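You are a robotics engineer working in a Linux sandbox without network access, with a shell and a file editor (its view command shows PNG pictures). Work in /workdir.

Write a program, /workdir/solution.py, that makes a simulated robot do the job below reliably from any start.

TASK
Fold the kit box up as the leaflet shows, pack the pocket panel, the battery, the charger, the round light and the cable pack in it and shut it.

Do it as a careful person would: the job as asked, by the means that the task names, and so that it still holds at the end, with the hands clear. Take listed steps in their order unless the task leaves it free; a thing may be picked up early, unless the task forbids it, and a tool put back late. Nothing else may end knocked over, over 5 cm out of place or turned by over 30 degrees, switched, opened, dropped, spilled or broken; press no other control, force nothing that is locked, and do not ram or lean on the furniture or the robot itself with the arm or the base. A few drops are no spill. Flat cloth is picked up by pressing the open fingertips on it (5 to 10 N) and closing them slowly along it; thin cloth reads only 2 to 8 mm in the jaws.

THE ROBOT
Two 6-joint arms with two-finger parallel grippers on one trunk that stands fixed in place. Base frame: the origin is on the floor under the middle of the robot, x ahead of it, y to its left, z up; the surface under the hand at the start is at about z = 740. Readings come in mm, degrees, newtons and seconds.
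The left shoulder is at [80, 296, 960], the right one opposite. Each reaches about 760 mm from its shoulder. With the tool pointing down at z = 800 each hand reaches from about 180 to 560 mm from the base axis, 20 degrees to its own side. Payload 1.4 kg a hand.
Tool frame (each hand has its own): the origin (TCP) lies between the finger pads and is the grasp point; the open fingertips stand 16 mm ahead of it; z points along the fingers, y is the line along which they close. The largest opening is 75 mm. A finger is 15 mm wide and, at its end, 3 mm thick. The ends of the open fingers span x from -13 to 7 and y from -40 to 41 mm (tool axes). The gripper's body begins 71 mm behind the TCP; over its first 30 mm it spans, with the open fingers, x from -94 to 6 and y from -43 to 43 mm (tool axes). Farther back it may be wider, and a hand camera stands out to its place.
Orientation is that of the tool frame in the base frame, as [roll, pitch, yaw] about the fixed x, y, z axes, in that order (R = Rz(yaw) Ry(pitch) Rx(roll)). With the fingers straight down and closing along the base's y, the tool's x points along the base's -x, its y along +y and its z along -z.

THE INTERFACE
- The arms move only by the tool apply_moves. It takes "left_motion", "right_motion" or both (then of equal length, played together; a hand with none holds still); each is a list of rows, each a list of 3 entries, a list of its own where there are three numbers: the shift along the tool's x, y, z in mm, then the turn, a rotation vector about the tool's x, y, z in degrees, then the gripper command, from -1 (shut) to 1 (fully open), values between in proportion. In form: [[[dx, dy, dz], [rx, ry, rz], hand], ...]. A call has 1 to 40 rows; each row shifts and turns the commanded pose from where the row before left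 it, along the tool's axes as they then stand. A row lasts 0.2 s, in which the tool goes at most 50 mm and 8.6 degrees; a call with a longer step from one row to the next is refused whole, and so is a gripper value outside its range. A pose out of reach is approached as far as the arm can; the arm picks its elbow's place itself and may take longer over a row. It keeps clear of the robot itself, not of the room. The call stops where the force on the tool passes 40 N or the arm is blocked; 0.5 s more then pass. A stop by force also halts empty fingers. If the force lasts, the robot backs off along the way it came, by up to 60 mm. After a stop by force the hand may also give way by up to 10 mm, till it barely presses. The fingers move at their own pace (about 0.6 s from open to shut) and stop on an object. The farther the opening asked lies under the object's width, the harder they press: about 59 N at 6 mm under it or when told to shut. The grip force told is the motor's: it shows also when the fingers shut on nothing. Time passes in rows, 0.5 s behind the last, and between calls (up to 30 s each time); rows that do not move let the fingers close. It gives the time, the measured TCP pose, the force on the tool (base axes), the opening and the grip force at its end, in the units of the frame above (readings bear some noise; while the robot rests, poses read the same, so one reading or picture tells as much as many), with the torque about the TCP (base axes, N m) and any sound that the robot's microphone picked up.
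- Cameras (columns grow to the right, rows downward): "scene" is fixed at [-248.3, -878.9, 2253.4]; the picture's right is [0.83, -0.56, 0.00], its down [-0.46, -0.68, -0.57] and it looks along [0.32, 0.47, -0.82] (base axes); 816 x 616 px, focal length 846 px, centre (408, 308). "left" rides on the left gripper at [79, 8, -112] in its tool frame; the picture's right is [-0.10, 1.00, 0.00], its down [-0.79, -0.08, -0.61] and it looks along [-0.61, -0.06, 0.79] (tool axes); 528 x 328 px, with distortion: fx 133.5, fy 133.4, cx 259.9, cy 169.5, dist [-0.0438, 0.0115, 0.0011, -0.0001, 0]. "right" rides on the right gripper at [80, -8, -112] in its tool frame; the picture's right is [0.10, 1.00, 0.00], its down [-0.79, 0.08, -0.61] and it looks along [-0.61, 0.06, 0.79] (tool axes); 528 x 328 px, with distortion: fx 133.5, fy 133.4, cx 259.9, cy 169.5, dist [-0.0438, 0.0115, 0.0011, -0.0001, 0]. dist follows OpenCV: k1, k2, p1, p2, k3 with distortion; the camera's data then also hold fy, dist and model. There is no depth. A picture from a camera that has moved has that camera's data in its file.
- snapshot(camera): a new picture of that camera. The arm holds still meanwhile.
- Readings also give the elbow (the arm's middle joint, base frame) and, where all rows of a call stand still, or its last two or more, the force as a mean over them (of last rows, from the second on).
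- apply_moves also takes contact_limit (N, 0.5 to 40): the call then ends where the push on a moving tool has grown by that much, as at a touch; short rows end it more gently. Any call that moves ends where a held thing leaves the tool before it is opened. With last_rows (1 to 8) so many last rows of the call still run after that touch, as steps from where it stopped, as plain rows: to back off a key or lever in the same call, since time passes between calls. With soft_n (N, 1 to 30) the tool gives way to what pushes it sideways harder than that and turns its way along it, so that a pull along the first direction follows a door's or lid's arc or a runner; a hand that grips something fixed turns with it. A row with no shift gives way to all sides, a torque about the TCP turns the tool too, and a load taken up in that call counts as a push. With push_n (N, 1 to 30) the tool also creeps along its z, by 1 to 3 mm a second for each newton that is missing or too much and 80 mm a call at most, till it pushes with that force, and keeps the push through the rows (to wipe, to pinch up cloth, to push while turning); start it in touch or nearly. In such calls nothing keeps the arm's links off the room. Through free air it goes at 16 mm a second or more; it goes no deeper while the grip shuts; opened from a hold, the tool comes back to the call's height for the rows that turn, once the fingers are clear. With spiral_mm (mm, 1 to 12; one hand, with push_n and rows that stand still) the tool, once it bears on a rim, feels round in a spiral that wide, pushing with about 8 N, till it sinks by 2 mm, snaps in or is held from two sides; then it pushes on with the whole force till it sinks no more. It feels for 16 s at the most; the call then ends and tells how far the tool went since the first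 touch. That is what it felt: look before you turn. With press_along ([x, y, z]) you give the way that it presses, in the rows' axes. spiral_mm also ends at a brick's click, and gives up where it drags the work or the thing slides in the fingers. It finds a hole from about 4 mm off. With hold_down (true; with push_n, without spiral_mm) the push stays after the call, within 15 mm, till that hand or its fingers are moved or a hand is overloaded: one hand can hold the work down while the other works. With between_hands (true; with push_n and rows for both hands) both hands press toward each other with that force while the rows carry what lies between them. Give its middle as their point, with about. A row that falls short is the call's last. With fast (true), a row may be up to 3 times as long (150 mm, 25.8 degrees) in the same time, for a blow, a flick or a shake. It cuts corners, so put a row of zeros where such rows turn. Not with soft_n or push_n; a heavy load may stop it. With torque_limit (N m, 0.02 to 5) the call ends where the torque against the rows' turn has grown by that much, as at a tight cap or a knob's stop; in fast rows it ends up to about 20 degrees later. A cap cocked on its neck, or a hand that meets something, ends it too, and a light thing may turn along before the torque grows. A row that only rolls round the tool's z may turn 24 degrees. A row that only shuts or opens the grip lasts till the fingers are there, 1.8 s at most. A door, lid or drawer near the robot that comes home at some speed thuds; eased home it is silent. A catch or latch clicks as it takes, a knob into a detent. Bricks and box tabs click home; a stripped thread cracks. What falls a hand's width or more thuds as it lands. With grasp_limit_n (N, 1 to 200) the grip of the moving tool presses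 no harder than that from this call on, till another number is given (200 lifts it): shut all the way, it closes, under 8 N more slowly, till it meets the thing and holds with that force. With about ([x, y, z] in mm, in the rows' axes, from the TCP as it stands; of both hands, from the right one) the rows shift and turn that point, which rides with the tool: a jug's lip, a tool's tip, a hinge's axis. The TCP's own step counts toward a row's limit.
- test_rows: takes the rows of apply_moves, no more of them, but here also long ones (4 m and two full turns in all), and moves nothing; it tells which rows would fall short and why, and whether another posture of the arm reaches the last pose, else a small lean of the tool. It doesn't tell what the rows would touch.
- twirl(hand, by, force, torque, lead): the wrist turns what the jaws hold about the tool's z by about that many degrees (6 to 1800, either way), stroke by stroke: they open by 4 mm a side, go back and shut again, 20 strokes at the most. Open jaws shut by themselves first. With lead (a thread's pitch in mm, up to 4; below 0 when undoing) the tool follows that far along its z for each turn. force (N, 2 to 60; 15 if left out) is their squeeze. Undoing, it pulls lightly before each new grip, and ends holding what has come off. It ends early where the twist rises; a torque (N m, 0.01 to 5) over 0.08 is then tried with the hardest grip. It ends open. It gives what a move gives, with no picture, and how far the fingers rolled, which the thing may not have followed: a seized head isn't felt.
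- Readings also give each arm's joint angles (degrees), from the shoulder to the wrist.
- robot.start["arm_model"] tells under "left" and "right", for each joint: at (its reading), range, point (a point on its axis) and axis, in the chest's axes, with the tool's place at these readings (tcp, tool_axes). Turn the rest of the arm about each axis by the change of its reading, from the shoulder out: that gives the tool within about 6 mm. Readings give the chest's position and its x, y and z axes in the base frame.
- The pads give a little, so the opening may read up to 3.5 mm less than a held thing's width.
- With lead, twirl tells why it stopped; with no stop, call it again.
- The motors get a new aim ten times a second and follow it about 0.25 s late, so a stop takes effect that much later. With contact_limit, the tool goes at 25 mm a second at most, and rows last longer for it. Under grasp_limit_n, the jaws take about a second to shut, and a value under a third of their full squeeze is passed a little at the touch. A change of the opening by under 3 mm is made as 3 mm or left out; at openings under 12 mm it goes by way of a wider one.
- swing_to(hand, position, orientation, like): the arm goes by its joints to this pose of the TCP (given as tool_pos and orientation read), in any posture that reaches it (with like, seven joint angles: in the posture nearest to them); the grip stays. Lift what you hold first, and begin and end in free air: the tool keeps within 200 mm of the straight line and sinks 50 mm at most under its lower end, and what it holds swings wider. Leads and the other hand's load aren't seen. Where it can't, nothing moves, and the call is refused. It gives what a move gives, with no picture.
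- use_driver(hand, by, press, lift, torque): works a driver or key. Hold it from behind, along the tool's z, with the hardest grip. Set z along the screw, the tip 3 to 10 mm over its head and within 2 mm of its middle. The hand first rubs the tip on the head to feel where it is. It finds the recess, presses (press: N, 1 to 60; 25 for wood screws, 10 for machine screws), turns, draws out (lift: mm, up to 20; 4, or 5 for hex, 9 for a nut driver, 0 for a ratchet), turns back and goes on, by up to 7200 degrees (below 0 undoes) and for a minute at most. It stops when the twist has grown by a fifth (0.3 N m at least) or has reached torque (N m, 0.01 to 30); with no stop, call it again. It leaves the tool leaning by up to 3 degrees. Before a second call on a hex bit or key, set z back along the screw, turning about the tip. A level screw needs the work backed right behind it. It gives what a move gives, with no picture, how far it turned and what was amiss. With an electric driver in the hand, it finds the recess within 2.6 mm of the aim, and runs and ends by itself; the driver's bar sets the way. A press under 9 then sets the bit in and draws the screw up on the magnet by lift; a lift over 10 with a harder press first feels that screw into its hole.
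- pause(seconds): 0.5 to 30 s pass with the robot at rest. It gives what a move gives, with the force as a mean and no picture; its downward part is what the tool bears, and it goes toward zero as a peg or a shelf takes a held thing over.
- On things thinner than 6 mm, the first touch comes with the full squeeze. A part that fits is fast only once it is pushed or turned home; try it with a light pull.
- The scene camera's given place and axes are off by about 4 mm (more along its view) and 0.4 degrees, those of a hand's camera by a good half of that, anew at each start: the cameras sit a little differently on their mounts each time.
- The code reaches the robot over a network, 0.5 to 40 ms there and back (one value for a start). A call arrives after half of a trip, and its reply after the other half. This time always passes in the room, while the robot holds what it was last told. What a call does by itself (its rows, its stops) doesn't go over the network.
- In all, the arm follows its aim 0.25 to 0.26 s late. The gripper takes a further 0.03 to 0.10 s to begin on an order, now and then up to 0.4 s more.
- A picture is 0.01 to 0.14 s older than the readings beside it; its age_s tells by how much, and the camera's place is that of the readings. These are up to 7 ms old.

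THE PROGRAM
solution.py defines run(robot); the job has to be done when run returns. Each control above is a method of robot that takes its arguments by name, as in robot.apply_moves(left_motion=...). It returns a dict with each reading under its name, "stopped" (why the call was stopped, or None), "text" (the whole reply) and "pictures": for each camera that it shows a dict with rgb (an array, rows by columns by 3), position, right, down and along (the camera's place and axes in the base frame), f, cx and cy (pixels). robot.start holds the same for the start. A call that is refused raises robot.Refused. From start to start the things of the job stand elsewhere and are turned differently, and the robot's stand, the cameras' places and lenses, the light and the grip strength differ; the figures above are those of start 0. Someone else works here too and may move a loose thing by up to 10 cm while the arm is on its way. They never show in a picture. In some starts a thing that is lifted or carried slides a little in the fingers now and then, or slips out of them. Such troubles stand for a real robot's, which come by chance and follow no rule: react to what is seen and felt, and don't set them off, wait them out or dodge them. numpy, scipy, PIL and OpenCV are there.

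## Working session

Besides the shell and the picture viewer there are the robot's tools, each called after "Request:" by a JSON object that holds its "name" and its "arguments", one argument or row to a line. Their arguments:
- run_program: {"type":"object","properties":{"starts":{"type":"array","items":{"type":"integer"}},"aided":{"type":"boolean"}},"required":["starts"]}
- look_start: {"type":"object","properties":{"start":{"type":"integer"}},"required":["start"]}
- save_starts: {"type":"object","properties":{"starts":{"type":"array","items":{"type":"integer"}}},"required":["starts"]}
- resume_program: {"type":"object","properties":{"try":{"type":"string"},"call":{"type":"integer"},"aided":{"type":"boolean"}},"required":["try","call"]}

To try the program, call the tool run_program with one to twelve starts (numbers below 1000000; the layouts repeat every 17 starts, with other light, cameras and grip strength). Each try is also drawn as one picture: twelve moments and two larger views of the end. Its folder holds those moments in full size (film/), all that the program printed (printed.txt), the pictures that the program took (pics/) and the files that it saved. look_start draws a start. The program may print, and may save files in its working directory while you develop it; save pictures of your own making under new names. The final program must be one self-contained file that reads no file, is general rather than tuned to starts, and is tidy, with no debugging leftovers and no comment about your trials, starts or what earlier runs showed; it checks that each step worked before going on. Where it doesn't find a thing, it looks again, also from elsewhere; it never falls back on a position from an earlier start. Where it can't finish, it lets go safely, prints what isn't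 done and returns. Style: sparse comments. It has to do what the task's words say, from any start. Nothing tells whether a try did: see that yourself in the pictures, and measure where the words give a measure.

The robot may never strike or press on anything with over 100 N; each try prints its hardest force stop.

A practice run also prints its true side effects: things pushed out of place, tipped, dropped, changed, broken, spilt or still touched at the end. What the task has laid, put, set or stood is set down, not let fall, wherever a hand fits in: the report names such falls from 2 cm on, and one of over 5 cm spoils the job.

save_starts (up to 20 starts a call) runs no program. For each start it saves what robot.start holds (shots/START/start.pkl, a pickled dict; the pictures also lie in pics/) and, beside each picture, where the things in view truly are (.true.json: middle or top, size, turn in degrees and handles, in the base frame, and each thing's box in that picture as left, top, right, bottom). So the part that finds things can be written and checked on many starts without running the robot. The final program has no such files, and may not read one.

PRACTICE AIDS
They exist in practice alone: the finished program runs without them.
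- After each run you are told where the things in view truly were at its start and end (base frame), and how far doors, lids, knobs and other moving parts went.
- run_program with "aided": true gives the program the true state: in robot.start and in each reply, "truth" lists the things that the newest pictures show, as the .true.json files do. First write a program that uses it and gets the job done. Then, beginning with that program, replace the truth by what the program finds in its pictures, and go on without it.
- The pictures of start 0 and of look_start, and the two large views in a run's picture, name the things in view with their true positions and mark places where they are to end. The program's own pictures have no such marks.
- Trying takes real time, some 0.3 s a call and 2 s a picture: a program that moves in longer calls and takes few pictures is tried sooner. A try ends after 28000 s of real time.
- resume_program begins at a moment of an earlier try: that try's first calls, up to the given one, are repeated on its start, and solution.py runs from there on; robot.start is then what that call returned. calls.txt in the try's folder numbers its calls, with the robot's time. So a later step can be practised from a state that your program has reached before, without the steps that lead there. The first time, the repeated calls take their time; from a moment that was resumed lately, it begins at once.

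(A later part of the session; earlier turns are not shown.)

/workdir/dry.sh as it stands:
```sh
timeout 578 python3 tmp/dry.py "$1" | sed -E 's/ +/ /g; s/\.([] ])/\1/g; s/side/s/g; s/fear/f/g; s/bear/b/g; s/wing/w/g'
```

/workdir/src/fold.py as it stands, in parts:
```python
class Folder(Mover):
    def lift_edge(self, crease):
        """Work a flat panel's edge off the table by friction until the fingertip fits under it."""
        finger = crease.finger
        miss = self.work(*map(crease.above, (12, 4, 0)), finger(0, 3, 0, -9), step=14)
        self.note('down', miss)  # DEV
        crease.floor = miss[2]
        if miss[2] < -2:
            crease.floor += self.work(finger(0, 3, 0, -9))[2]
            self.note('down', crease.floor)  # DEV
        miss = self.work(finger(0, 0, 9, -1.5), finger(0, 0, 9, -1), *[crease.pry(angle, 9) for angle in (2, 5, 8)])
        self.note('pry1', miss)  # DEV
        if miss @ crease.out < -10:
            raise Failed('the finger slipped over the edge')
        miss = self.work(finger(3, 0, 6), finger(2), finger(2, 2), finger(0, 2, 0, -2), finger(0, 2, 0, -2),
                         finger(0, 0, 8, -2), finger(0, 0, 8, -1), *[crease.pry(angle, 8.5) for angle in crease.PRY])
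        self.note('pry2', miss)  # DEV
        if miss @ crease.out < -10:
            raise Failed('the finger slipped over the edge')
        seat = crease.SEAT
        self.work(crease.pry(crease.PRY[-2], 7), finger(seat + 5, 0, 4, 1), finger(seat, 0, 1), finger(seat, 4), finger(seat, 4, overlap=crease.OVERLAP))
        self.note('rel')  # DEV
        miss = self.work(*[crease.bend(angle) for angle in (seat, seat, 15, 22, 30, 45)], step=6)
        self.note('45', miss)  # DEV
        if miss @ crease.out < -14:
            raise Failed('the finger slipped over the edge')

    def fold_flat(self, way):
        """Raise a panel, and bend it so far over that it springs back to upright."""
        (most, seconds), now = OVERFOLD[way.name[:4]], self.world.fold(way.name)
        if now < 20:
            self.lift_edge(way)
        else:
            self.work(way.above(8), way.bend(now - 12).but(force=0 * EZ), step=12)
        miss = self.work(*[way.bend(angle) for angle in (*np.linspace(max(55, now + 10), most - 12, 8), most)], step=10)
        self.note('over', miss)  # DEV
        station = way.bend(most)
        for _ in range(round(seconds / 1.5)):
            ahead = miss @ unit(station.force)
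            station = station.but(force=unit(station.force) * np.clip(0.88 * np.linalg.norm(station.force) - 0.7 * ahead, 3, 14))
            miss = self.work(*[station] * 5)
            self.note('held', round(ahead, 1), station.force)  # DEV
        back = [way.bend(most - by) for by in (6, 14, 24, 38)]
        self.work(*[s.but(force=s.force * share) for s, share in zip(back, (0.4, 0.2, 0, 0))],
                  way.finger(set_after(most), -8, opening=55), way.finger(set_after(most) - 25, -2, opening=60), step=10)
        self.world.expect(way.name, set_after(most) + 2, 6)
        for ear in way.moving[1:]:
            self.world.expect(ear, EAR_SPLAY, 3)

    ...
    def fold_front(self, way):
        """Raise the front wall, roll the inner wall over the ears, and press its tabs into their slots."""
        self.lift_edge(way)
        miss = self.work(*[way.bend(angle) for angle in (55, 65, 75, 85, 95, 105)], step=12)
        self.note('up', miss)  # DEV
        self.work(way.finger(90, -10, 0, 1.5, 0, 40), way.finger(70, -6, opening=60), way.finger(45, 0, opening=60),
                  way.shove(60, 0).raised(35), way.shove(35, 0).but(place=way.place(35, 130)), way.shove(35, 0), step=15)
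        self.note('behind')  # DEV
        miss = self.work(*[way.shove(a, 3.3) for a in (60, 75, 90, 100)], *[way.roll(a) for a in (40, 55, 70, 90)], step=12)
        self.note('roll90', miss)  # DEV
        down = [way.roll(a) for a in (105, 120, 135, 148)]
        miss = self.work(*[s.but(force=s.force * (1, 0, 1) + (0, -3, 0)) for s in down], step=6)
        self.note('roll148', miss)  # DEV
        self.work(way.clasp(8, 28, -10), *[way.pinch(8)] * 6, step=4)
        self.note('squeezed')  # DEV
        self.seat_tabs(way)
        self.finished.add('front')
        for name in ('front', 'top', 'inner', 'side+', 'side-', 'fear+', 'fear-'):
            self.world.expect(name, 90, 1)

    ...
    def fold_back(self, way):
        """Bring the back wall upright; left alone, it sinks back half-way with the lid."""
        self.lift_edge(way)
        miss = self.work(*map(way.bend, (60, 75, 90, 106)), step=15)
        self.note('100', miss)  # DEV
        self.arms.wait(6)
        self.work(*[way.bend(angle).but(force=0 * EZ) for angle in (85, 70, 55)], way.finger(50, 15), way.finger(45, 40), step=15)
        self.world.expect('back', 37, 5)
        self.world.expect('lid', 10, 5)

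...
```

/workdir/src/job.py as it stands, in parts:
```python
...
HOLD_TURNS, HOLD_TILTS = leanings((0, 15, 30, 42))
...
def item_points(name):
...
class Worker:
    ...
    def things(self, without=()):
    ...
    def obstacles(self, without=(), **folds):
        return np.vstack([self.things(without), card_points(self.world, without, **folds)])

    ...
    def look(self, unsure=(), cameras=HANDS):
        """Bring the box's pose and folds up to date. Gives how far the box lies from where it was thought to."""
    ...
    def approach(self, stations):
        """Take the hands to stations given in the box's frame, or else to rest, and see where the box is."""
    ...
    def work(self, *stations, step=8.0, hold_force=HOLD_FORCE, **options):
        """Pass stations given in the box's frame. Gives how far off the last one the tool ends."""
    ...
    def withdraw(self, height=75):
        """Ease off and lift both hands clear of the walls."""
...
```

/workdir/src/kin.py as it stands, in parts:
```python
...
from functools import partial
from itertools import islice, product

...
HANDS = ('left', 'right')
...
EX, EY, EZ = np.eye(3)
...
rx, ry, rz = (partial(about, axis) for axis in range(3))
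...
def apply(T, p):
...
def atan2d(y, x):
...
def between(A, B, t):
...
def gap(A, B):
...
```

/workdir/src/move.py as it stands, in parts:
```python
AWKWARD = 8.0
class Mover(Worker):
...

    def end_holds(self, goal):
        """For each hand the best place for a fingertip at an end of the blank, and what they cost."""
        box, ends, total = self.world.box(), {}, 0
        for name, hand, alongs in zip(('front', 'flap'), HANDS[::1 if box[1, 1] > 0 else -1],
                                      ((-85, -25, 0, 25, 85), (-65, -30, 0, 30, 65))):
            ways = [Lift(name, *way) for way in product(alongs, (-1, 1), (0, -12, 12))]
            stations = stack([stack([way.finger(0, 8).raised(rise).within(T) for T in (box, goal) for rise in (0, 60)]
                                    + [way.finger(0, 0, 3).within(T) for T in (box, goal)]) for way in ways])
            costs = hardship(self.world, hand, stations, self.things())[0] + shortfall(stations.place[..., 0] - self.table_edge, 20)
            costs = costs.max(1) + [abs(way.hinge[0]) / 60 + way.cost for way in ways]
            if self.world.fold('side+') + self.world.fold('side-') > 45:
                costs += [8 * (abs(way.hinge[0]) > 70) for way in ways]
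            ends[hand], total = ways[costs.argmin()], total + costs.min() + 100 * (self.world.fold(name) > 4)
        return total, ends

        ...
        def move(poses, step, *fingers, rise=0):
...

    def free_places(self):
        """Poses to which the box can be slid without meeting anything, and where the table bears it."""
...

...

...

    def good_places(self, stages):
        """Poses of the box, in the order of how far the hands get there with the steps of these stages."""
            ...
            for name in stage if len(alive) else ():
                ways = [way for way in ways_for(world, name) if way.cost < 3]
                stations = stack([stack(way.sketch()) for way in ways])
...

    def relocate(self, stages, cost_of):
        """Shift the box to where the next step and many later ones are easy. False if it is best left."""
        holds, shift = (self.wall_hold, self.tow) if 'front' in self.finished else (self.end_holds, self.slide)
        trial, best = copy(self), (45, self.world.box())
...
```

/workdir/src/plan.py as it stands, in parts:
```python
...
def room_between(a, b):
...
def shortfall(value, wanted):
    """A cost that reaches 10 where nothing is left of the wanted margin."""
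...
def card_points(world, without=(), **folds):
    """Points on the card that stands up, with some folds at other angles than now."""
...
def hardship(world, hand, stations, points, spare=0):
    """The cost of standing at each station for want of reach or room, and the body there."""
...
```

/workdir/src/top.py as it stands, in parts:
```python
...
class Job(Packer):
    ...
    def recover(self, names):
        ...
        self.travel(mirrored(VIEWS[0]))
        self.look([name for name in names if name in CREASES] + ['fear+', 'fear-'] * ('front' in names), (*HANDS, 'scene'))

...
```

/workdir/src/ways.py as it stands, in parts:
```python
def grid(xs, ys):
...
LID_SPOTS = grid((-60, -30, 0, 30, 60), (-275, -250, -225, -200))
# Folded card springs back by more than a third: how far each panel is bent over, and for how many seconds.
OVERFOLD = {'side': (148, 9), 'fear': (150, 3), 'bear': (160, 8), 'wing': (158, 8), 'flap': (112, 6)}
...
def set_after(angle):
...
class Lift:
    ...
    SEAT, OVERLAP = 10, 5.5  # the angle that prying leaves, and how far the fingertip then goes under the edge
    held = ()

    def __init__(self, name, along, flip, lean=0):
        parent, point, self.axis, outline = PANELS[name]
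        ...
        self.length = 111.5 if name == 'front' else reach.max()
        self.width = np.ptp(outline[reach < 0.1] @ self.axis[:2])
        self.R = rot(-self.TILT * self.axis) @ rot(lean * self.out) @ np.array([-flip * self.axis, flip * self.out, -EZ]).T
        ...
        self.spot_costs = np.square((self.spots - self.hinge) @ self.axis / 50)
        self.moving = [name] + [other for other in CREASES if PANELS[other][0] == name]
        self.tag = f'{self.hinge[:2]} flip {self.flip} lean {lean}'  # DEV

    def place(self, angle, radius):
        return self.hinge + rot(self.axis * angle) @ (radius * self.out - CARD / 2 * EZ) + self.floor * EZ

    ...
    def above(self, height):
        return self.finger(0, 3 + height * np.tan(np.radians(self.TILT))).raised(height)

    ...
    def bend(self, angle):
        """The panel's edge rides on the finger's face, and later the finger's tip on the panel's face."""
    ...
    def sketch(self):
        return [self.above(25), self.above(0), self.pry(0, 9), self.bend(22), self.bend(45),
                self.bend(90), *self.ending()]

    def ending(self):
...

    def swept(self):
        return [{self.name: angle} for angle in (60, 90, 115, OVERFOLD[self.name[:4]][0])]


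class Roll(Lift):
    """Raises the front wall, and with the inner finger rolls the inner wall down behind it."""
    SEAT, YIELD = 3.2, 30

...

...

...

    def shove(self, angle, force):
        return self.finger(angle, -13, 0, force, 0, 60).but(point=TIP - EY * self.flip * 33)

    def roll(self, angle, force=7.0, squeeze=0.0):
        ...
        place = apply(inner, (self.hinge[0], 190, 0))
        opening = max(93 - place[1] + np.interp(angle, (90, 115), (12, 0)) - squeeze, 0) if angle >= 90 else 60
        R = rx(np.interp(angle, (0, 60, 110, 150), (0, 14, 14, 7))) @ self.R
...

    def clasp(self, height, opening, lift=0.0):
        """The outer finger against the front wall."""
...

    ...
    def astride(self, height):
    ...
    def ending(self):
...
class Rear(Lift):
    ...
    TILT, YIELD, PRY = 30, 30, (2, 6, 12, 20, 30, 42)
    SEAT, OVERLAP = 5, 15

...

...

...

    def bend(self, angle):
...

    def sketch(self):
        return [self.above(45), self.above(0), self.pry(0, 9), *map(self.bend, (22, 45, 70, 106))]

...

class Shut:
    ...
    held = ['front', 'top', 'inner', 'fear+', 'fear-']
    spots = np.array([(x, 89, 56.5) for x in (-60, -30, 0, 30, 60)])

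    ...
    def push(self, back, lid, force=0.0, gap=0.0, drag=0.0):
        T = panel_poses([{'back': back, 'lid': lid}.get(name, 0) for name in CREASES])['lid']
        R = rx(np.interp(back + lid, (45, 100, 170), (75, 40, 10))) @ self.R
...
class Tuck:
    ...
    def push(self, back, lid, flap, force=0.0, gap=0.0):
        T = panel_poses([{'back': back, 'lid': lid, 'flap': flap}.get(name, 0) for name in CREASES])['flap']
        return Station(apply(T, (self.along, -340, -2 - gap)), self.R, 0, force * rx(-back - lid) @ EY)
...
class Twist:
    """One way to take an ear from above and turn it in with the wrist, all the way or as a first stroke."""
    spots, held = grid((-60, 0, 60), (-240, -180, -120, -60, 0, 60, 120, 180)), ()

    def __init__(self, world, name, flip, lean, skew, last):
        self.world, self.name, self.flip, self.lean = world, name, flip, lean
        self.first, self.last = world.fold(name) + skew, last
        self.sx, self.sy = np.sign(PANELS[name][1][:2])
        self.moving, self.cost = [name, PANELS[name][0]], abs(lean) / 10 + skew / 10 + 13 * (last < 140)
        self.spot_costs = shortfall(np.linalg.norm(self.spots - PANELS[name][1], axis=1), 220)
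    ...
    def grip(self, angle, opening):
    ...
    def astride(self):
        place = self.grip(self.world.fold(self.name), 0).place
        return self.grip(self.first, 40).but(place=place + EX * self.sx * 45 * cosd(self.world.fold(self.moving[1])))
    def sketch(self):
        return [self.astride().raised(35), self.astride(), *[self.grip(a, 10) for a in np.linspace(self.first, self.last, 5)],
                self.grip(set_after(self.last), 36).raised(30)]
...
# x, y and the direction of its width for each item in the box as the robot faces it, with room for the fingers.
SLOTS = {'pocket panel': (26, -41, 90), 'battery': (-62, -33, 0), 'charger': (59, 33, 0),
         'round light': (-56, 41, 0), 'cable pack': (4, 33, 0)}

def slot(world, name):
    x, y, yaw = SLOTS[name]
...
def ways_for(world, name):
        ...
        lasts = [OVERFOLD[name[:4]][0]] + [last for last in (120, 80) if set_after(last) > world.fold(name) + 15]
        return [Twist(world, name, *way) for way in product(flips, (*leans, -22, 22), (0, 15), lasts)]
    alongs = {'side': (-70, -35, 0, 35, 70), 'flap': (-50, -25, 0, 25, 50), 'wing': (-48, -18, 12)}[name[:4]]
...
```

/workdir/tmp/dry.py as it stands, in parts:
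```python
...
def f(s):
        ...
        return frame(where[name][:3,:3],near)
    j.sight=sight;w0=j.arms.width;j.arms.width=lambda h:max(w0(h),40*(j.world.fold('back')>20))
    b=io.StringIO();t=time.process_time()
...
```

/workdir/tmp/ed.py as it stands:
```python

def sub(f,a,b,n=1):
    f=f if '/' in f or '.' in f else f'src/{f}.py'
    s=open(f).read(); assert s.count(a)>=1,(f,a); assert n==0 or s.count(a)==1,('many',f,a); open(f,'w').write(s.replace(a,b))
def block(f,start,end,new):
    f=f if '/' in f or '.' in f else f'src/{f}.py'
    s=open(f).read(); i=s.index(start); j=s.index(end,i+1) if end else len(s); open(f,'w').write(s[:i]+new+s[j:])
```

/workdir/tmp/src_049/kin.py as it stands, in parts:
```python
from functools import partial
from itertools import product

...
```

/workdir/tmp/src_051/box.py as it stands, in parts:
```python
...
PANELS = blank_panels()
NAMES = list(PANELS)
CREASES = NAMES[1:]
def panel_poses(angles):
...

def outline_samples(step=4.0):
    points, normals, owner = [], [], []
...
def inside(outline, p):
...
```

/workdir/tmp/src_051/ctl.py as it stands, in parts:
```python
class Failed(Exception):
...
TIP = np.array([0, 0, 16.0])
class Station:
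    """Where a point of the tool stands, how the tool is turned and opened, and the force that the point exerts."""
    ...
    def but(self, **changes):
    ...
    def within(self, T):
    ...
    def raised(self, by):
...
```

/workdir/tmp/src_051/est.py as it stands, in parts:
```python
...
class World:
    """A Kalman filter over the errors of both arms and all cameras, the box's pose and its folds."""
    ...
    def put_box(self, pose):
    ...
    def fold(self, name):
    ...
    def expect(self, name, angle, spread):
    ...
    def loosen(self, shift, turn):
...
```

```bash
cd /workdir && python3 - <<'E'
exec(open('tmp/ed.py').read())
block('move','    def end_holds','    def free_places','''    def choose_touches(self, goal):
        """For each hand a station on the card, such that both can drag the box to the goal."""
        box, poses = self.world.box(), panel_poses(self.world.x[World.FOLDS])
        flat = [inside(PANELS[name][3], BLANK_SPOTS) for name in NAMES if gap(poses[name], np.eye(4))[1] < 4]
        spots = np.vstack([BLANK_SPOTS[np.any(flat, 0)]] + [WALL_SPOTS] * ('front' in self.finished))
        touches = Station(spots[:, None, None] + np.outer((0, 70), EZ), HOLD_TURNS[:, None], 0)
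        options = []
        for hand in HANDS:
            costs, balls = zip(*[hardship(self.world, hand, touches.within(T), self.with_box_at(T).obstacles()) for T in (box, goal)])
            costs, balls = np.max(costs, (0, 3)) + np.square(HOLD_TILTS / 30), np.concatenate(balls, 2)
            options.append([(costs[i, j], balls[i, j], Station(spot, HOLD_TURNS[j], 0))
                            for i, spot in enumerate(spots) for j in np.argsort(costs[i])[:6]])
        pairs = [(a[0] + b[0] + shortfall(np.linalg.norm(a[2].place - b[2].place), 250), a, b) for a, b in product(*options)]
        best = (45, None)
        for cost, a, b in sorted(pairs, key=lambda pair: pair[0]):
            if cost < best[0]:
                cost += 2 * shortfall(room_between(a[1], b[1]).min(), 45)
                best = min(best, (cost, dict(zip(HANDS, (a[2], b[2])))), key=lambda pair: pair[0])
        if not best[1]:
            raise Failed('the hands find no room to shift the box')
        print('TOUCH', round(best[0]), *[s.place[:2] for s in best[1].values()])  # DEV
        return best[1]

    def slide(self, goal):
        """Drag the box under the shut fingertips of both hands."""
        touches, paths = self.choose_touches(goal), {}
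        self.approach({hand: s.raised(70) for hand, s in touches.items()})
        box = self.world.box()
        self.move({hand: [s.within(box) for s in (touch.raised(10), touch, touch.but(force=-6 * EZ))]
                   for hand, touch in touches.items()})
        for hand, touch in touches.items():
            touch = touch.but(place=touch.place + self.arms.miss(hand) @ box[:3, :3])
            way = touch.within(goal).place - touch.within(box).place
            force = 4.5 * way / max(np.linalg.norm(way), 10) - 6 * EZ
            paths[hand] = [touch.within(between(box, goal, t)).but(force=force) for t in np.linspace(0, 1, 5)]
        self.world.put_box(goal)
        self.move(paths, 8)
        self.note('slid', *[self.arms.miss(h) for h in HANDS])  # DEV
        self.withdraw()
        self.world.loosen(10, 2)
        self.look(cameras=(*HANDS, 'scene'))

    def with_box_at(self, pose):
        trial = copy(self)
        trial.world = deepcopy(self.world)
        trial.world.put_box(pose)
        return trial

''')
block('move','        holds, shift = ',None,'''        cost, goal = 45, self.world.box()
        for pose in self.good_places(stages)[:10]:
            cost, goal = min((cost, goal), (cost_of(self.with_box_at(pose)), pose), key=lambda pair: pair[0])
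            if cost < AWKWARD:
                break
        print('PLACE', round(cost), np.r_[goal[:2, 3], atan2d(goal[1, 0], goal[0, 0])].round())  # DEV
        if np.dot(gap(self.world.box(), goal), (1, 3)) < 6:
            return False
        self.slide(goal)
        return True
''')
sub('move','way.cost < 3]','way.cost < (6 if \'ear\' in name else 3)]')
sub('kin','import islice, product','import product')
sub('job',"        return np.vstack([self.things(without), card_points(self.world, without, **folds)])","""        packed = [apply(self.world.box() @ slot(self.world, name), item_points(name))
                  for name in ITEMS if name in self.finished and name not in without]
        return np.vstack([self.things(without), card_points(self.world, without, **folds), *packed])""")
sub('ways',"# Folded card springs","""BLANK_SPOTS = grid((-60, 0, 60), (-240, -180, -120, -60, 0, 60, 120, 180))
WALL_SPOTS = np.array([(x, 89, 56.5) for x in (-70, -30, 0, 30, 70)])
# Folded card springs""")
sub('ways',"grid((-60, 0, 60), (-240, -180, -120, -60, 0, 60, 120, 180)), ()","BLANK_SPOTS, ()")
sub('ways',"    spots = np.array([(x, 89, 56.5) for x in (-60, -30, 0, 30, 60)])","    spots = WALL_SPOTS")
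block('ways',"SLOTS = {","def slot","""SLOTS = {'pocket panel': (29, -34, 90), 'battery': (-58, -33, 0), 'charger': (56, 35, 0),
         'round light': (-54, 39, 0), 'cable pack': (3, 35, 0)}


""")
sub('pack','spare=9','spare=6')
# two strokes
sub('ways',"    def __init__(self, world, name, flip, lean, skew, last):\n","    def __init__(self, world, name, now, flip, lean, skew, last):\n")
sub('ways',"self.first, self.last = world.fold(name) + skew, last","self.now, self.first, self.last = now, now + skew, last")
sub('ways',"13 * (last < 140)","4 * (last < 140)")
sub('ways',"self.grip(self.world.fold(self.name), 0).place","self.grip(self.now, 0).place")
block('ways',"        return [self.astride().raised(35), self.astride(), *[self.grip","    def swept","""        rest, final = set_after(self.last), OVERFOLD[self.name[:4]][0]
        second = Twist(self.world, self.name, rest, -self.flip, -self.lean, 15, final).sketch() if self.last < final else []
        turning = [self.grip(angle, 10) for angle in np.linspace(self.first, self.last, 3 if second else 6)]
        return [self.astride().raised(35), self.astride(), *turning, self.grip(rest, 36).raised(30), *second[1:8:3]]

""")
sub('ways',"[Twist(world, name, *way) for","[Twist(world, name, world.fold(name), *way) for")
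# lifts that know how far the panel already stands
block('ways',"    def __init__(self, name, along, flip, lean=0):","        self.width = np.ptp","""    def __init__(self, world, name, along, flip, lean=0):
        parent, point, self.axis, outline = PANELS[name]
        self.name, self.flip, self.cost = name, flip, abs(lean) / 4
        self.out = np.cross(EZ, self.axis)
        self.hinge = point + along * abs(self.axis)
        reach = (outline - point[:2]) @ self.out[:2]
        self.length = self.LENGTH or reach.max()
        self.bent = {crease: world.fold(crease) for crease in self.CHAIN or [name]}
        edge = apply(posed(**self.bent)[[*self.bent][-1]], self.hinge + self.length * self.out) - self.hinge
        self.now = atan2d(edge[2], edge @ self.out) * (edge[2] > 7)
""")
sub('ways',"    held = ()\n\n    def __init__(self, world, name, along","    LENGTH, CHAIN, held = None, None, ()\n\n    def __init__(self, world, name, along")
sub('ways',"        self.moving = [name] + [other for other in CREASES if PANELS[other][0] == name]\n","        self.moving = [*self.bent] + [other for other in CREASES if PANELS[other][0] in self.bent]\n")
sub('ways',"return self.finger(0, 3 + height * np.tan(np.radians(self.TILT))).raised(height)","return self.finger(0.75 * self.now, 3 + height * np.tan(np.radians(self.TILT))).raised(height)")
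sub('ways',"        return [self.above(25), self.above(0), self.pry(0, 9), self.bend(22)","        return [self.above(25), self.above(0), self.pry(self.now, 9), self.bend(22)")
block('ways',"    SEAT, YIELD = 3.2, 30","    def place","""    SEAT, YIELD, LENGTH, CHAIN = 3.2, 30, 111.5, ('front', 'top', 'inner')

    def __init__(self, *way):
        super().__init__(*way)
        self.moving += ['fear+', 'fear-']

""")
block('ways',"    def shove(self","        opening = max(93","""    def roll(self, angle, force=7.0, front=90):
        \"\"\"The inner finger's tip on the inner wall, which is bent by this angle from the front wall.\"\"\"
        top = min(0.55 * angle, angle / 4 + 45)
        inner = posed(front=front, top=top, inner=angle - top)['inner']
        place = apply(inner, (self.hinge[0], 190, 0))
""")
block('ways',"        opening = max(93","    def clasp","""        opening = 93 - place[1] + np.interp(angle, (110, 135), (18, 0)) if angle >= 90 and front == 90 else 62
        R = rx(np.interp(angle, (15, 60, 110, 150), (0, 14, 14, 7))) @ self.R
        edge = opening / 2 + np.interp(angle, (60, 100), (3, 0))
        return Station(place, R, opening, inner[:3, 2] * force, TIP - EY * self.flip * edge)

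    def behind(self, front, angle):
        \"\"\"Stations that take the inner finger over the half-raised wall and up to its outer face.\"\"\"
        touch = self.roll(angle, 0, front - 10)
        return [touch.but(place=touch.place * (1, 1, 0) + (0, 30, 125)), touch.but(place=touch.place + (0, 30, 15)), touch]

    def sketch(self):
        if self.bent['front'] < 25:
            return super().sketch()
        return self.behind(self.bent['front'], self.bent['top'] + self.bent['inner']) + self.ending()

""")
block('ways',"    SEAT, OVERLAP = 5, 15","    def place","""    SEAT, OVERLAP, LENGTH, CHAIN = 5, 15, 227.7, ('back', 'lid')

""")
sub('ways',"self.above(0), self.pry(0, 9), *map","self.above(0), self.pry(self.now, 9), *map")
sub('ways',"panel_poses([{'back': back, 'lid': lid}.get(name, 0) for name in CREASES])","posed(back=back, lid=lid)")
sub('ways',"panel_poses([{'back': back, 'lid': lid, 'flap': flap}.get(name, 0) for name in CREASES])","posed(back=back, lid=lid, flap=flap)")
for c in ('Roll','Rear','Lift'): sub('ways',f"[{c}(name, *way)",f"[{c}(world, name, *way)")
sub('box',"def outline_samples","""def posed(**angles):
    return panel_poses([angles.get(name, 0) for name in CREASES])


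def outline_samples""")
block('fold','    def lift_edge','        miss = self.work(*[way.bend(angle) for angle in (*np','''    def push_edge(self, way, *stations, step=8.0):
        miss = self.work(*stations, step=step)
        self.note('edge', miss)  # DEV
        if miss @ way.out < -12:
            raise Failed('the finger slipped over the edge')

    def pry(self, way):
        """Work a flat panel's edge off the table by friction until the fingertip fits under it."""
        finger = way.finger
        way.floor = self.work(*map(way.above, (12, 4, 0)), finger(0, 3, 0, -8), step=14)[2]
        self.note('down', round(way.floor, 1))  # DEV
        if way.floor < -2:
            way.floor += self.work(finger(0, 3, 0, -8))[2]
            self.note('down', round(way.floor, 1))  # DEV
        self.push_edge(way, finger(0, 2, 2, -2), finger(0, 0, 9, -1.5), finger(0, 0, 9, -1), *[way.pry(angle, 9) for angle in (2, 5, 8)])
        self.push_edge(way, finger(3, 0, 6), finger(2), finger(2, 2), finger(0, 2, 0, -4), finger(0, 2, 0, -4),
                       finger(0, 0, 8, -2), finger(0, 0, 8, -1), *[way.pry(angle, 8.5) for angle in way.PRY])
        self.work(way.pry(way.PRY[-2], 7), finger(way.SEAT + 5, 0, 4, 1), finger(way.SEAT, 0, 1), finger(way.SEAT, 4),
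                  finger(way.SEAT, 4, overlap=way.OVERLAP))
        self.note('rel')  # DEV

    def lift_edge(self, way):
        """Get the outer finger under a panel's edge and raise it half-way."""
        for crease, angle in way.bent.items():
            self.world.expect(crease, angle, 10)
        if way.now:
            self.work(way.above(10), way.finger(0.75 * way.now, 6), way.finger(0.9 * way.now, 6, overlap=way.OVERLAP))
        else:
            self.pry(way)
        first = way.now or way.SEAT
        self.push_edge(way, *map(way.bend, [first, first] + [angle for angle in (15, 22, 30, 45) if angle > first]), step=6)

    def fold_flat(self, way):
        """Raise a panel, and bend it so far over that it springs back to upright."""
        most, seconds = OVERFOLD[way.name[:4]]
        self.lift_edge(way)
''')
sub('fold',"max(55, now + 10)","max(55, way.now + 10)")
block('fold',"        self.lift_edge(way)\n        miss = self.work(*[way.bend(angle) for angle in (55, 65","        self.note('roll148'","""        front, bent = way.bent['front'], way.bent['top'] + way.bent['inner']
        if front < 25:
            self.lift_edge(way)
            miss = self.work(*[way.bend(angle) for angle in (55, 65, 75, 85, 95, 105)], step=12)
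            self.note('up', miss)  # DEV
            self.work(way.finger(90, -10, 0, 1.5, 0, 40), way.finger(70, -6, opening=60), way.finger(45, 0, opening=60),
                      way.finger(45, 0, opening=60).raised(35), step=15)
            front, bent = 43, 12
        self.work(*way.behind(front, bent), step=15)
        self.note('behind')  # DEV
        for crease, angle in zip(way.CHAIN, (49, 48, 15)):
            self.world.expect(crease, angle, 15)
        miss = self.work(*[way.roll(bent, 3.3, angle) for angle in np.linspace(front + 12, 90, 4)],
                         *map(way.roll, np.linspace(bent + 25, max(90, bent + 25), 4)), step=12)
        self.note('roll90', miss)  # DEV
        down = [way.roll(angle) for angle in (105, 120, 135, 148)]
        miss = self.work(*[s.but(force=s.force * (1, 0, 1) - pull * EY) for s, pull in zip(down, (1, 2, 3, 3))], step=6)
""")
sub('fold',"(60, 75, 90, 106)), step","np.linspace(max(60, way.now + 10), 106, 4)), step")
sub('top',"""        self.look([name for name in names if name in CREASES] + ['fear+', 'fear-'] * ('front' in names), (*HANDS, 'scene'))""",
"""        related = {'front': ['top', 'inner', 'fear+', 'fear-'], 'back': ['lid'], 'lid': ['back', 'lid']}.get(names[0], [])
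        self.look([name for name in names if name in CREASES] + related, (*HANDS, 'scene'))""")
sub('tmp/dry.py',"max(w0(h),40*","max(w0(h),2,40*")
E
sh dry.sh "[2,1,0,5,6,10,13,16,4]" | sed -E 's/(pock|batt|char|roun|cabl):[lr][0-9]{2,3} DRAG [^]]*\]/D/g'
```

```text
2 [32s sim 131] PLACE 4 [445 127 8] s+:l4 s-:r5 f+:l0 f-:l1 b-:l2 PLACE 45 [445 127 8] Trying again, as the hands find no room 
1 [81s sim 341] PLACE 4 [376 -70 8] TOUCH 0 [-60 0] [ 60 -240] s+:r3 s-:l5 f+:l0 f-:r1 b+:r0 b-:r0 front:l0 w+:r5 w-:r6 flap:r1 back:r5 reach right [-15.4 33.5 71.5 90.5 28.3 26.8] [ 385.3 -351.6 928 ] Trying again, as the right hand does not reach 
0 [82s sim 489] PLACE 3 [376 126 -16] TOUCH 0 [-60 0] [ 60 -240] s+:l2 s-:l6 f+:l0 f-:l0 b+:l4 b-:l2 front:l0 w+:r3 PLACE 4 [320 182 8] TOUCH 0 [ 0 60] [ -60 -240] w-:l4 flap:r0 back:r5 pock:r2 batt:r3 char:l1 roun:l0 cabl:l0 lid:r0 
5 [116s sim 508] PLACE 6 [307 -6 3] s+:l6 PLACE 7 [362 70 -8] TOUCH 0 [-60 0] [ 60 -240] s-:r7 f+:l2 f-:l2 b+:r1 b-:l3 front:l0 PLACE 2 [348 70 -8] TOUCH 0 [-60 0] [ 60 -240] w+:r1 PLACE 6 [362 70 0] TOUCH 0 [-60 0] [ 60 -240] w-:l6 flap:r0 back:r4 pock:r1 batt:r3 D char:l1 roun:l0 cabl:l0 lid:r0 
6 [35s sim 189] PLACE 2 [ 390 -210 -156] TOUCH 0 [ -60 -240] [-60 60] s+:r1 s-:r8 f+:r0 f-:r1 b+:r3 b-:r2 front:r0 reach right [-13.3 63.8 30.6 89.2 3.2 39.1] [ 484.9 -386.3 865 ] Trying again, as the right hand does not reach 
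10 [80s sim 485] PLACE 4 [371 -11 13] s+:l4 s-:l2 f+:l0 f-:l4 f-:l0 b+:r0 b-:r1 front:l0 w-:r5 w+:r9 flap:r0 back:r4 pock:r0 batt:r1 D char:l1 roun:l0 cabl:l0 lid:r2 
13 [92s sim 490] PLACE 4 [390 42 0] TOUCH 0 [-60 60] [ -60 -240] s+:l3 s-:r3 f+:l0 f-:l1 b+:r0 b-:l2 front:l0 w+:r1 PLACE 5 [390 70 0] TOUCH 0 [-60 0] [ 60 -240] w-:l5 flap:r0 back:r4 pock:r2 batt:r1 char:l1 roun:l0 cabl:l1 lid:r0 
16 [73s sim 475] PLACE 1 [402 -59 1] s+:r1 s-:l3 f+:l6 f-:r1 b+:r0 b-:r1 front:l0 w+:r1 w-:r8 flap:r0 back:r3 D pock:r0 batt:r1 char:l4 roun:l0 cabl:l1 lid:r0 
4 [86s sim 471] PLACE 3 [376 -42 8] TOUCH 0 [-60 0] [ 60 -240] s+:r2 s-:l2 f+:l0 f-:r1 b+:r0 b-:r1 front:l0 w+:r2 w-:r6 flap:r0 back:r4 pock:r0 batt:r1 char:l2 roun:l0 cabl:l0 lid:r2 
```

```bash
cd /workdir; ls; wc -l src/*.py; cat mk.py; cat sum.sh sh3.sh dry.sh
```

```text
dry.sh
exp
mk.py
mont.py
pics
runs
sh2.sh
sh3.sh
shots
show.sh
solution.py
src
start0
sum.sh
tmp
   30 src/base0.py
   96 src/box.py
  159 src/ctl.py
   51 src/dev.py
  265 src/est.py
  153 src/fold.py
  186 src/job.py
  138 src/kin.py
   33 src/logr.py
  108 src/move.py
  119 src/pack.py
  149 src/plan.py
  146 src/see.py
   86 src/top.py
  272 src/ways.py
 1991 total
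import sys,pickle,glob,os
# mk.py exp.py [run mark]
st=None
if len(sys.argv)>2:
    f=glob.glob(f'runs/{sys.argv[2]}*/marks.pkl')[0]
    n,st=pickle.load(open(f,'rb'))[sys.argv[3]];print('resume',os.path.dirname(f),'at call',n)
parts=[f for f in ['kin','box','est','see','ctl','plan','ways','job','move','fold','pack','top','logr','dev'] if os.path.exists(f'src/{f}.py')]
s=''.join(open(f'src/{f}.py').read() for f in parts)+f'\nSTATE={st!r}\n'+open(sys.argv[1]).read()
compile(s,'solution.py','exec');open('solution.py','w').write(s)
for d in runs/$1*; do echo "== ${d#runs/}"; grep -E "MARK|Trying|FAILED|PLACE|real|Error|REGAIN|route|!!|DRAG|Not done" $d/out.txt | sed -E 's/.*MARK //; s/Trying again, as/TRY/; s/ +/ /g; s/ -?0\.( -?0\.)+//; s/\.([] ])/\1/g' | tr '\n' ';' | cut -c1-${2:-900}; echo; done
# sh3.sh run from to [width]
sed -n "/$2/,/$3/p" runs/$1/out.txt | grep -v -E "s held |MARK" | sed -E 's/\| est \[[^]]*\]/|/; s/(front|top|inner|side.|.ear.)=(8|9)[0-9]~[0-9]+ ?//g; s/ +/ /g; s/\[ /[/g; s/\.([] ])/\1/g; s/ \]/]/g' | cut -c1-${4:-150}
timeout 578 python3 tmp/dry.py "$1" | sed -E 's/ +/ /g; s/\.([] ])/\1/g; s/side/s/g; s/fear/f/g; s/bear/b/g; s/wing/w/g'
```

```bash
cd /workdir; cat src/kin.py src/box.py
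```

```text
from collections import Counter
from copy import copy, deepcopy
from functools import partial
from itertools import product

import cv2
import numpy as np
from scipy.interpolate import interp1d
from scipy.spatial import cKDTree
from scipy.spatial.transform import Rotation

HANDS = ('left', 'right')
SIDE = {'left': 1, 'right': -1}
OTHER = {'left': 'right', 'right': 'left'}
TABLE = 740.0
DOWN = np.diag([-1.0, 1.0, -1.0])
EX, EY, EZ = np.eye(3)


def rot(v):
    return cv2.Rodrigues(np.radians(np.asarray(v, float)))[0]


def rotvec(R):
    return Rotation.from_matrix(R).as_rotvec(degrees=True)


def about(axis, angle):
    angle, i, j = np.radians(angle), (axis + 1) % 3, (axis + 2) % 3
    R = np.zeros(np.shape(angle) + (3, 3))
    R[..., axis, axis] = 1
    R[..., i, i] = R[..., j, j] = np.cos(angle)
    R[..., j, i] = np.sin(angle)
    R[..., i, j] = -R[..., j, i]
    return R


rx, ry, rz = (partial(about, axis) for axis in range(3))


def frame(R=None, p=(0, 0, 0)):
    R = np.eye(3) if R is None else R
    T = np.zeros(np.broadcast_shapes(R.shape[:-2], np.shape(p)[:-1]) + (4, 4))
    T[..., :3, :3], T[..., :3, 3], T[..., 3, 3] = R, p, 1
    return T


def inv(T):
    return frame(T[:3, :3].T, -T[:3, :3].T @ T[:3, 3])


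def apply(T, p):
    return np.asarray(p, float) @ T[:3, :3].T + T[:3, 3]


def unit(v):
    return np.asarray(v, float) / np.linalg.norm(v)


def wrap(a):
    return (a + 180) % 360 - 180


def sind(a):
    return np.sin(np.radians(a))


def cosd(a):
    return np.cos(np.radians(a))


def atan2d(y, x):
    return np.degrees(np.arctan2(y, x))


# Joints: base yaw, shoulder, elbow, wrist pitch, wrist yaw, roll; the same signs for both arms.
Q_LOW = np.array([-140, -88, 2, -88, -88, -118.0])
Q_HIGH = np.array([140, 118, 152, 88, 88, 118.0])
WRIST_TO_TCP = np.array([44, 0, 166.3])


def chain(hand, q):
    """Tool pose, and a point and an axis for each joint."""
    q = np.moveaxis(q, -1, 0)
    R1 = rz(q[0])
    p1 = R1[..., 2] * 960 + (60, 300 * SIDE[hand], 0)
    p2 = p1 + R1[..., 0] * 20
    p3 = p2 + (R1 @ ry(q[1]))[..., 2] * 264
    p4 = p3 + R1 @ ry(q[1] + q[2] - 90) @ (245, 0, 60)
    R4 = R1 @ ry(q[1] + q[2] + q[3] - 180)
    p5 = p4 - R4[..., 2] * 74
    R5 = R4 @ rx(q[4])
    R = R5 @ rz(q[5]) @ DOWN
    points = np.stack([p1, p2, p3, p4, p5, p5], -2)
    axes = np.stack([R1[..., 2], R1[..., 1], R1[..., 1], R1[..., 1], R4[..., 0], R5[..., 2]], -2)
    return frame(R, p5 + R @ WRIST_TO_TCP), points, axes


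def fk(hand, q):
    return chain(hand, q)[0]


def ik(hand, T):
    """Joints for a tool pose; beyond the arm's reach the elbow is given as over-stretched."""
    R = T[..., :3, :3]
    x, y, z = np.moveaxis(T[..., :3, 3] - R @ WRIST_TO_TCP - (60, 300 * SIDE[hand], 960), -1, 0)
    yaw = atan2d(y, x)
    M = rz(-yaw) @ R @ DOWN
    pitch = atan2d(M[..., 0, 2], M[..., 2, 2])
    side = -np.degrees(np.arcsin(np.clip(M[..., 1, 2], -1, 1)))
    roll = atan2d(M[..., 1, 0], M[..., 1, 1])
    r, z = np.hypot(x, y) - 20 + 74 * sind(pitch), z + 74 * cosd(pitch)
    d, a, b = np.hypot(r, z), 264.0, np.hypot(245, 60)
    bend = np.degrees(np.arccos(np.clip((d * d - a * a - b * b) / (2 * a * b), -1, 1)))
    shoulder = atan2d(r, z) - atan2d(b * sind(bend), a + b * cosd(bend))
    elbow = bend + atan2d(60, 245) - np.maximum(d - a - b, 0) / 2
    return np.stack([yaw, shoulder, elbow, pitch + 180 - shoulder - elbow, side, roll], -1)


def slack(q):
    """The margin in degrees to the nearest limit of a joint or of the reach."""
    bend = q[..., 2] - 13.8
    stretch = np.where(bend > 0, 258 * (1 - cosd(bend / 2)), bend) - 1.5
    return np.minimum(np.minimum(q - Q_LOW, Q_HIGH - q).min(-1), stretch)


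def read_pose(reply, hand):
    R = Rotation.from_euler('xyz', reply[hand + '_orientation'], degrees=True).as_matrix()
    return frame(R, reply[hand + '_tool_pos'])


def between(A, B, t):
    R = A[:3, :3] @ rot(rotvec(A[:3, :3].T @ B[:3, :3]) * t)
    return frame(R, A[:3, 3] * (1 - t) + B[:3, 3] * t)


def gap(A, B):
    return np.linalg.norm(A[:3, 3] - B[:3, 3]), np.linalg.norm(rotvec(A[:3, :3].T @ B[:3, :3]))


# The blank, in its own frame: x across, y toward the front wall, z up from the table.
CARD = 3.0


def both_halves(half):
    return half + [(-x, y) for x, y in half[::-1]]


def blank_panels():
    """name: (parent, point on the crease, axis of folding, outline)."""
    panels = {
        'base': (None, None, None, both_halves([(101.5, -91.5), (101.5, 91.5)])),
        'front': ('base', (0, 91.5), EX, both_halves([(102.8, 91.5), (102.8, 144.5)])),
        'top': ('front', (0, 144.5), EX, both_halves([(99, 144.5), (98.8, 151.5)])),
        'inner': ('top', (0, 151.5), EX, both_halves(
            [(98.8, 151.5), (96.2, 203), (73.5, 203), (73, 206), (40, 206), (39.5, 203)])),
        'back': ('base', (0, -91.5), -EX, both_halves([(101.5, -144.5), (101.5, -91.5)])),
        'lid': ('back', (0, -144.5), -EX, both_halves([(97, -317.7), (97, -144.5)])),
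        'flap': ('lid', (0, -317.7), -EX, both_halves([(80.4, -363.2), (92.8, -317.7)])),
    }
    for s, tag in ((1, '+'), (-1, '-')):
        def put(name, parent, point, axis, outline):
            panels[name + tag] = (parent, (s * point[0], point[1]), axis, [(s * x, y) for x, y in outline])
        put('side', 'base', (101.5, 0), -s * EY, [(101.5, -88.3), (154.6, -88.3), (154.6, 88.3), (101.5, 88.3)])
        for e, name in ((1, 'fear'), (-1, 'bear')):
            ear = [(105.5, 88.3), (152.8, 88.3), (152.8, 129), (142.7, 148.5), (105.5, 148.5)]
            put(name, 'side' + tag, (128, e * 88.3), e * EX, [(x, e * y) for x, y in ear])
        put('wing', 'lid', (97, -230), -s * EY, [(97, -311.5), (142.4, -294.4), (142.4, -201), (130, -176.3),
                                                 (113.8, -157.6), (97, -151)])
    for name, (parent, point, axis, outline) in panels.items():
        outline = np.array(outline, float)
        if cv2.contourArea(outline.astype('f4'), True) < 0:
            outline = outline[::-1]
        panels[name] = (parent, point and np.array([*point, CARD / 2]), axis, outline)
    return panels


PANELS = blank_panels()
NAMES = list(PANELS)
CREASES = NAMES[1:]


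def panel_poses(angles):
    poses = {'base': np.eye(4)}
    for name, angle in zip(CREASES, angles):
        parent, point, axis, _ = PANELS[name]
        R = rot(axis * angle)
        poses[name] = poses[parent] @ frame(R, point - R @ point)
    return poses


def posed(**angles):
    return panel_poses([angles.get(name, 0) for name in CREASES])


def outline_samples(step=4.0):
    points, normals, owner = [], [], []
    for k, name in enumerate(NAMES):
        outline = PANELS[name][3]
        for a, b in zip(outline, np.roll(outline, -1, 0)):
            length = np.linalg.norm(b - a)
            d = (b - a) / length
            if length > 12:
                for t in np.linspace(4, length - 4, int((length - 8) / step) + 1):
                    points.append([*(a + d * t), 0])
                    normals.append([d[1], -d[0], 0])
                    owner.append(k)
    return np.array(points), np.array(normals), np.array(owner)


EDGE_POINTS, EDGE_NORMALS, EDGE_OWNER = outline_samples()
RIMS = {name: np.insert(np.vstack(np.linspace(outline, np.roll(outline, -1, 0), 10, False, axis=1)), 2, CARD / 2, 1)
        for name, (*_, outline) in PANELS.items()}


def inside(outline, p):
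    a, b = outline, np.roll(outline, -1, 0)
    x, y = p[:, :1], p[:, 1:2]
    crossing = (a[:, 1] > y) != (b[:, 1] > y)
    at = a[:, 0] + (y - a[:, 1]) * (b[:, 0] - a[:, 0]) / (b[:, 1] - a[:, 1] + 1e-9)
    return (crossing & (x < at)).sum(1) % 2 == 1


def cast(poses, rays):
    """For rays from the origin of the poses' frame: the first panel that each meets (-1: none), and how far."""
    which, far = np.full(len(rays), -1), np.full(len(rays), np.inf)
    for k, T in enumerate(poses):
        origin, d = inv(T)[:3, 3], rays @ T[:3, :3]
        for z in (0, CARD):
            t = (z - origin[2]) / (d[:, 2] + 1e-12)
            hit = (t > 0) & (t < far)
            hit[hit] = inside(PANELS[NAMES[k]][3], origin + d[hit] * t[hit, None])
            which[hit], far[hit] = k, t[hit]
    return which, far
```

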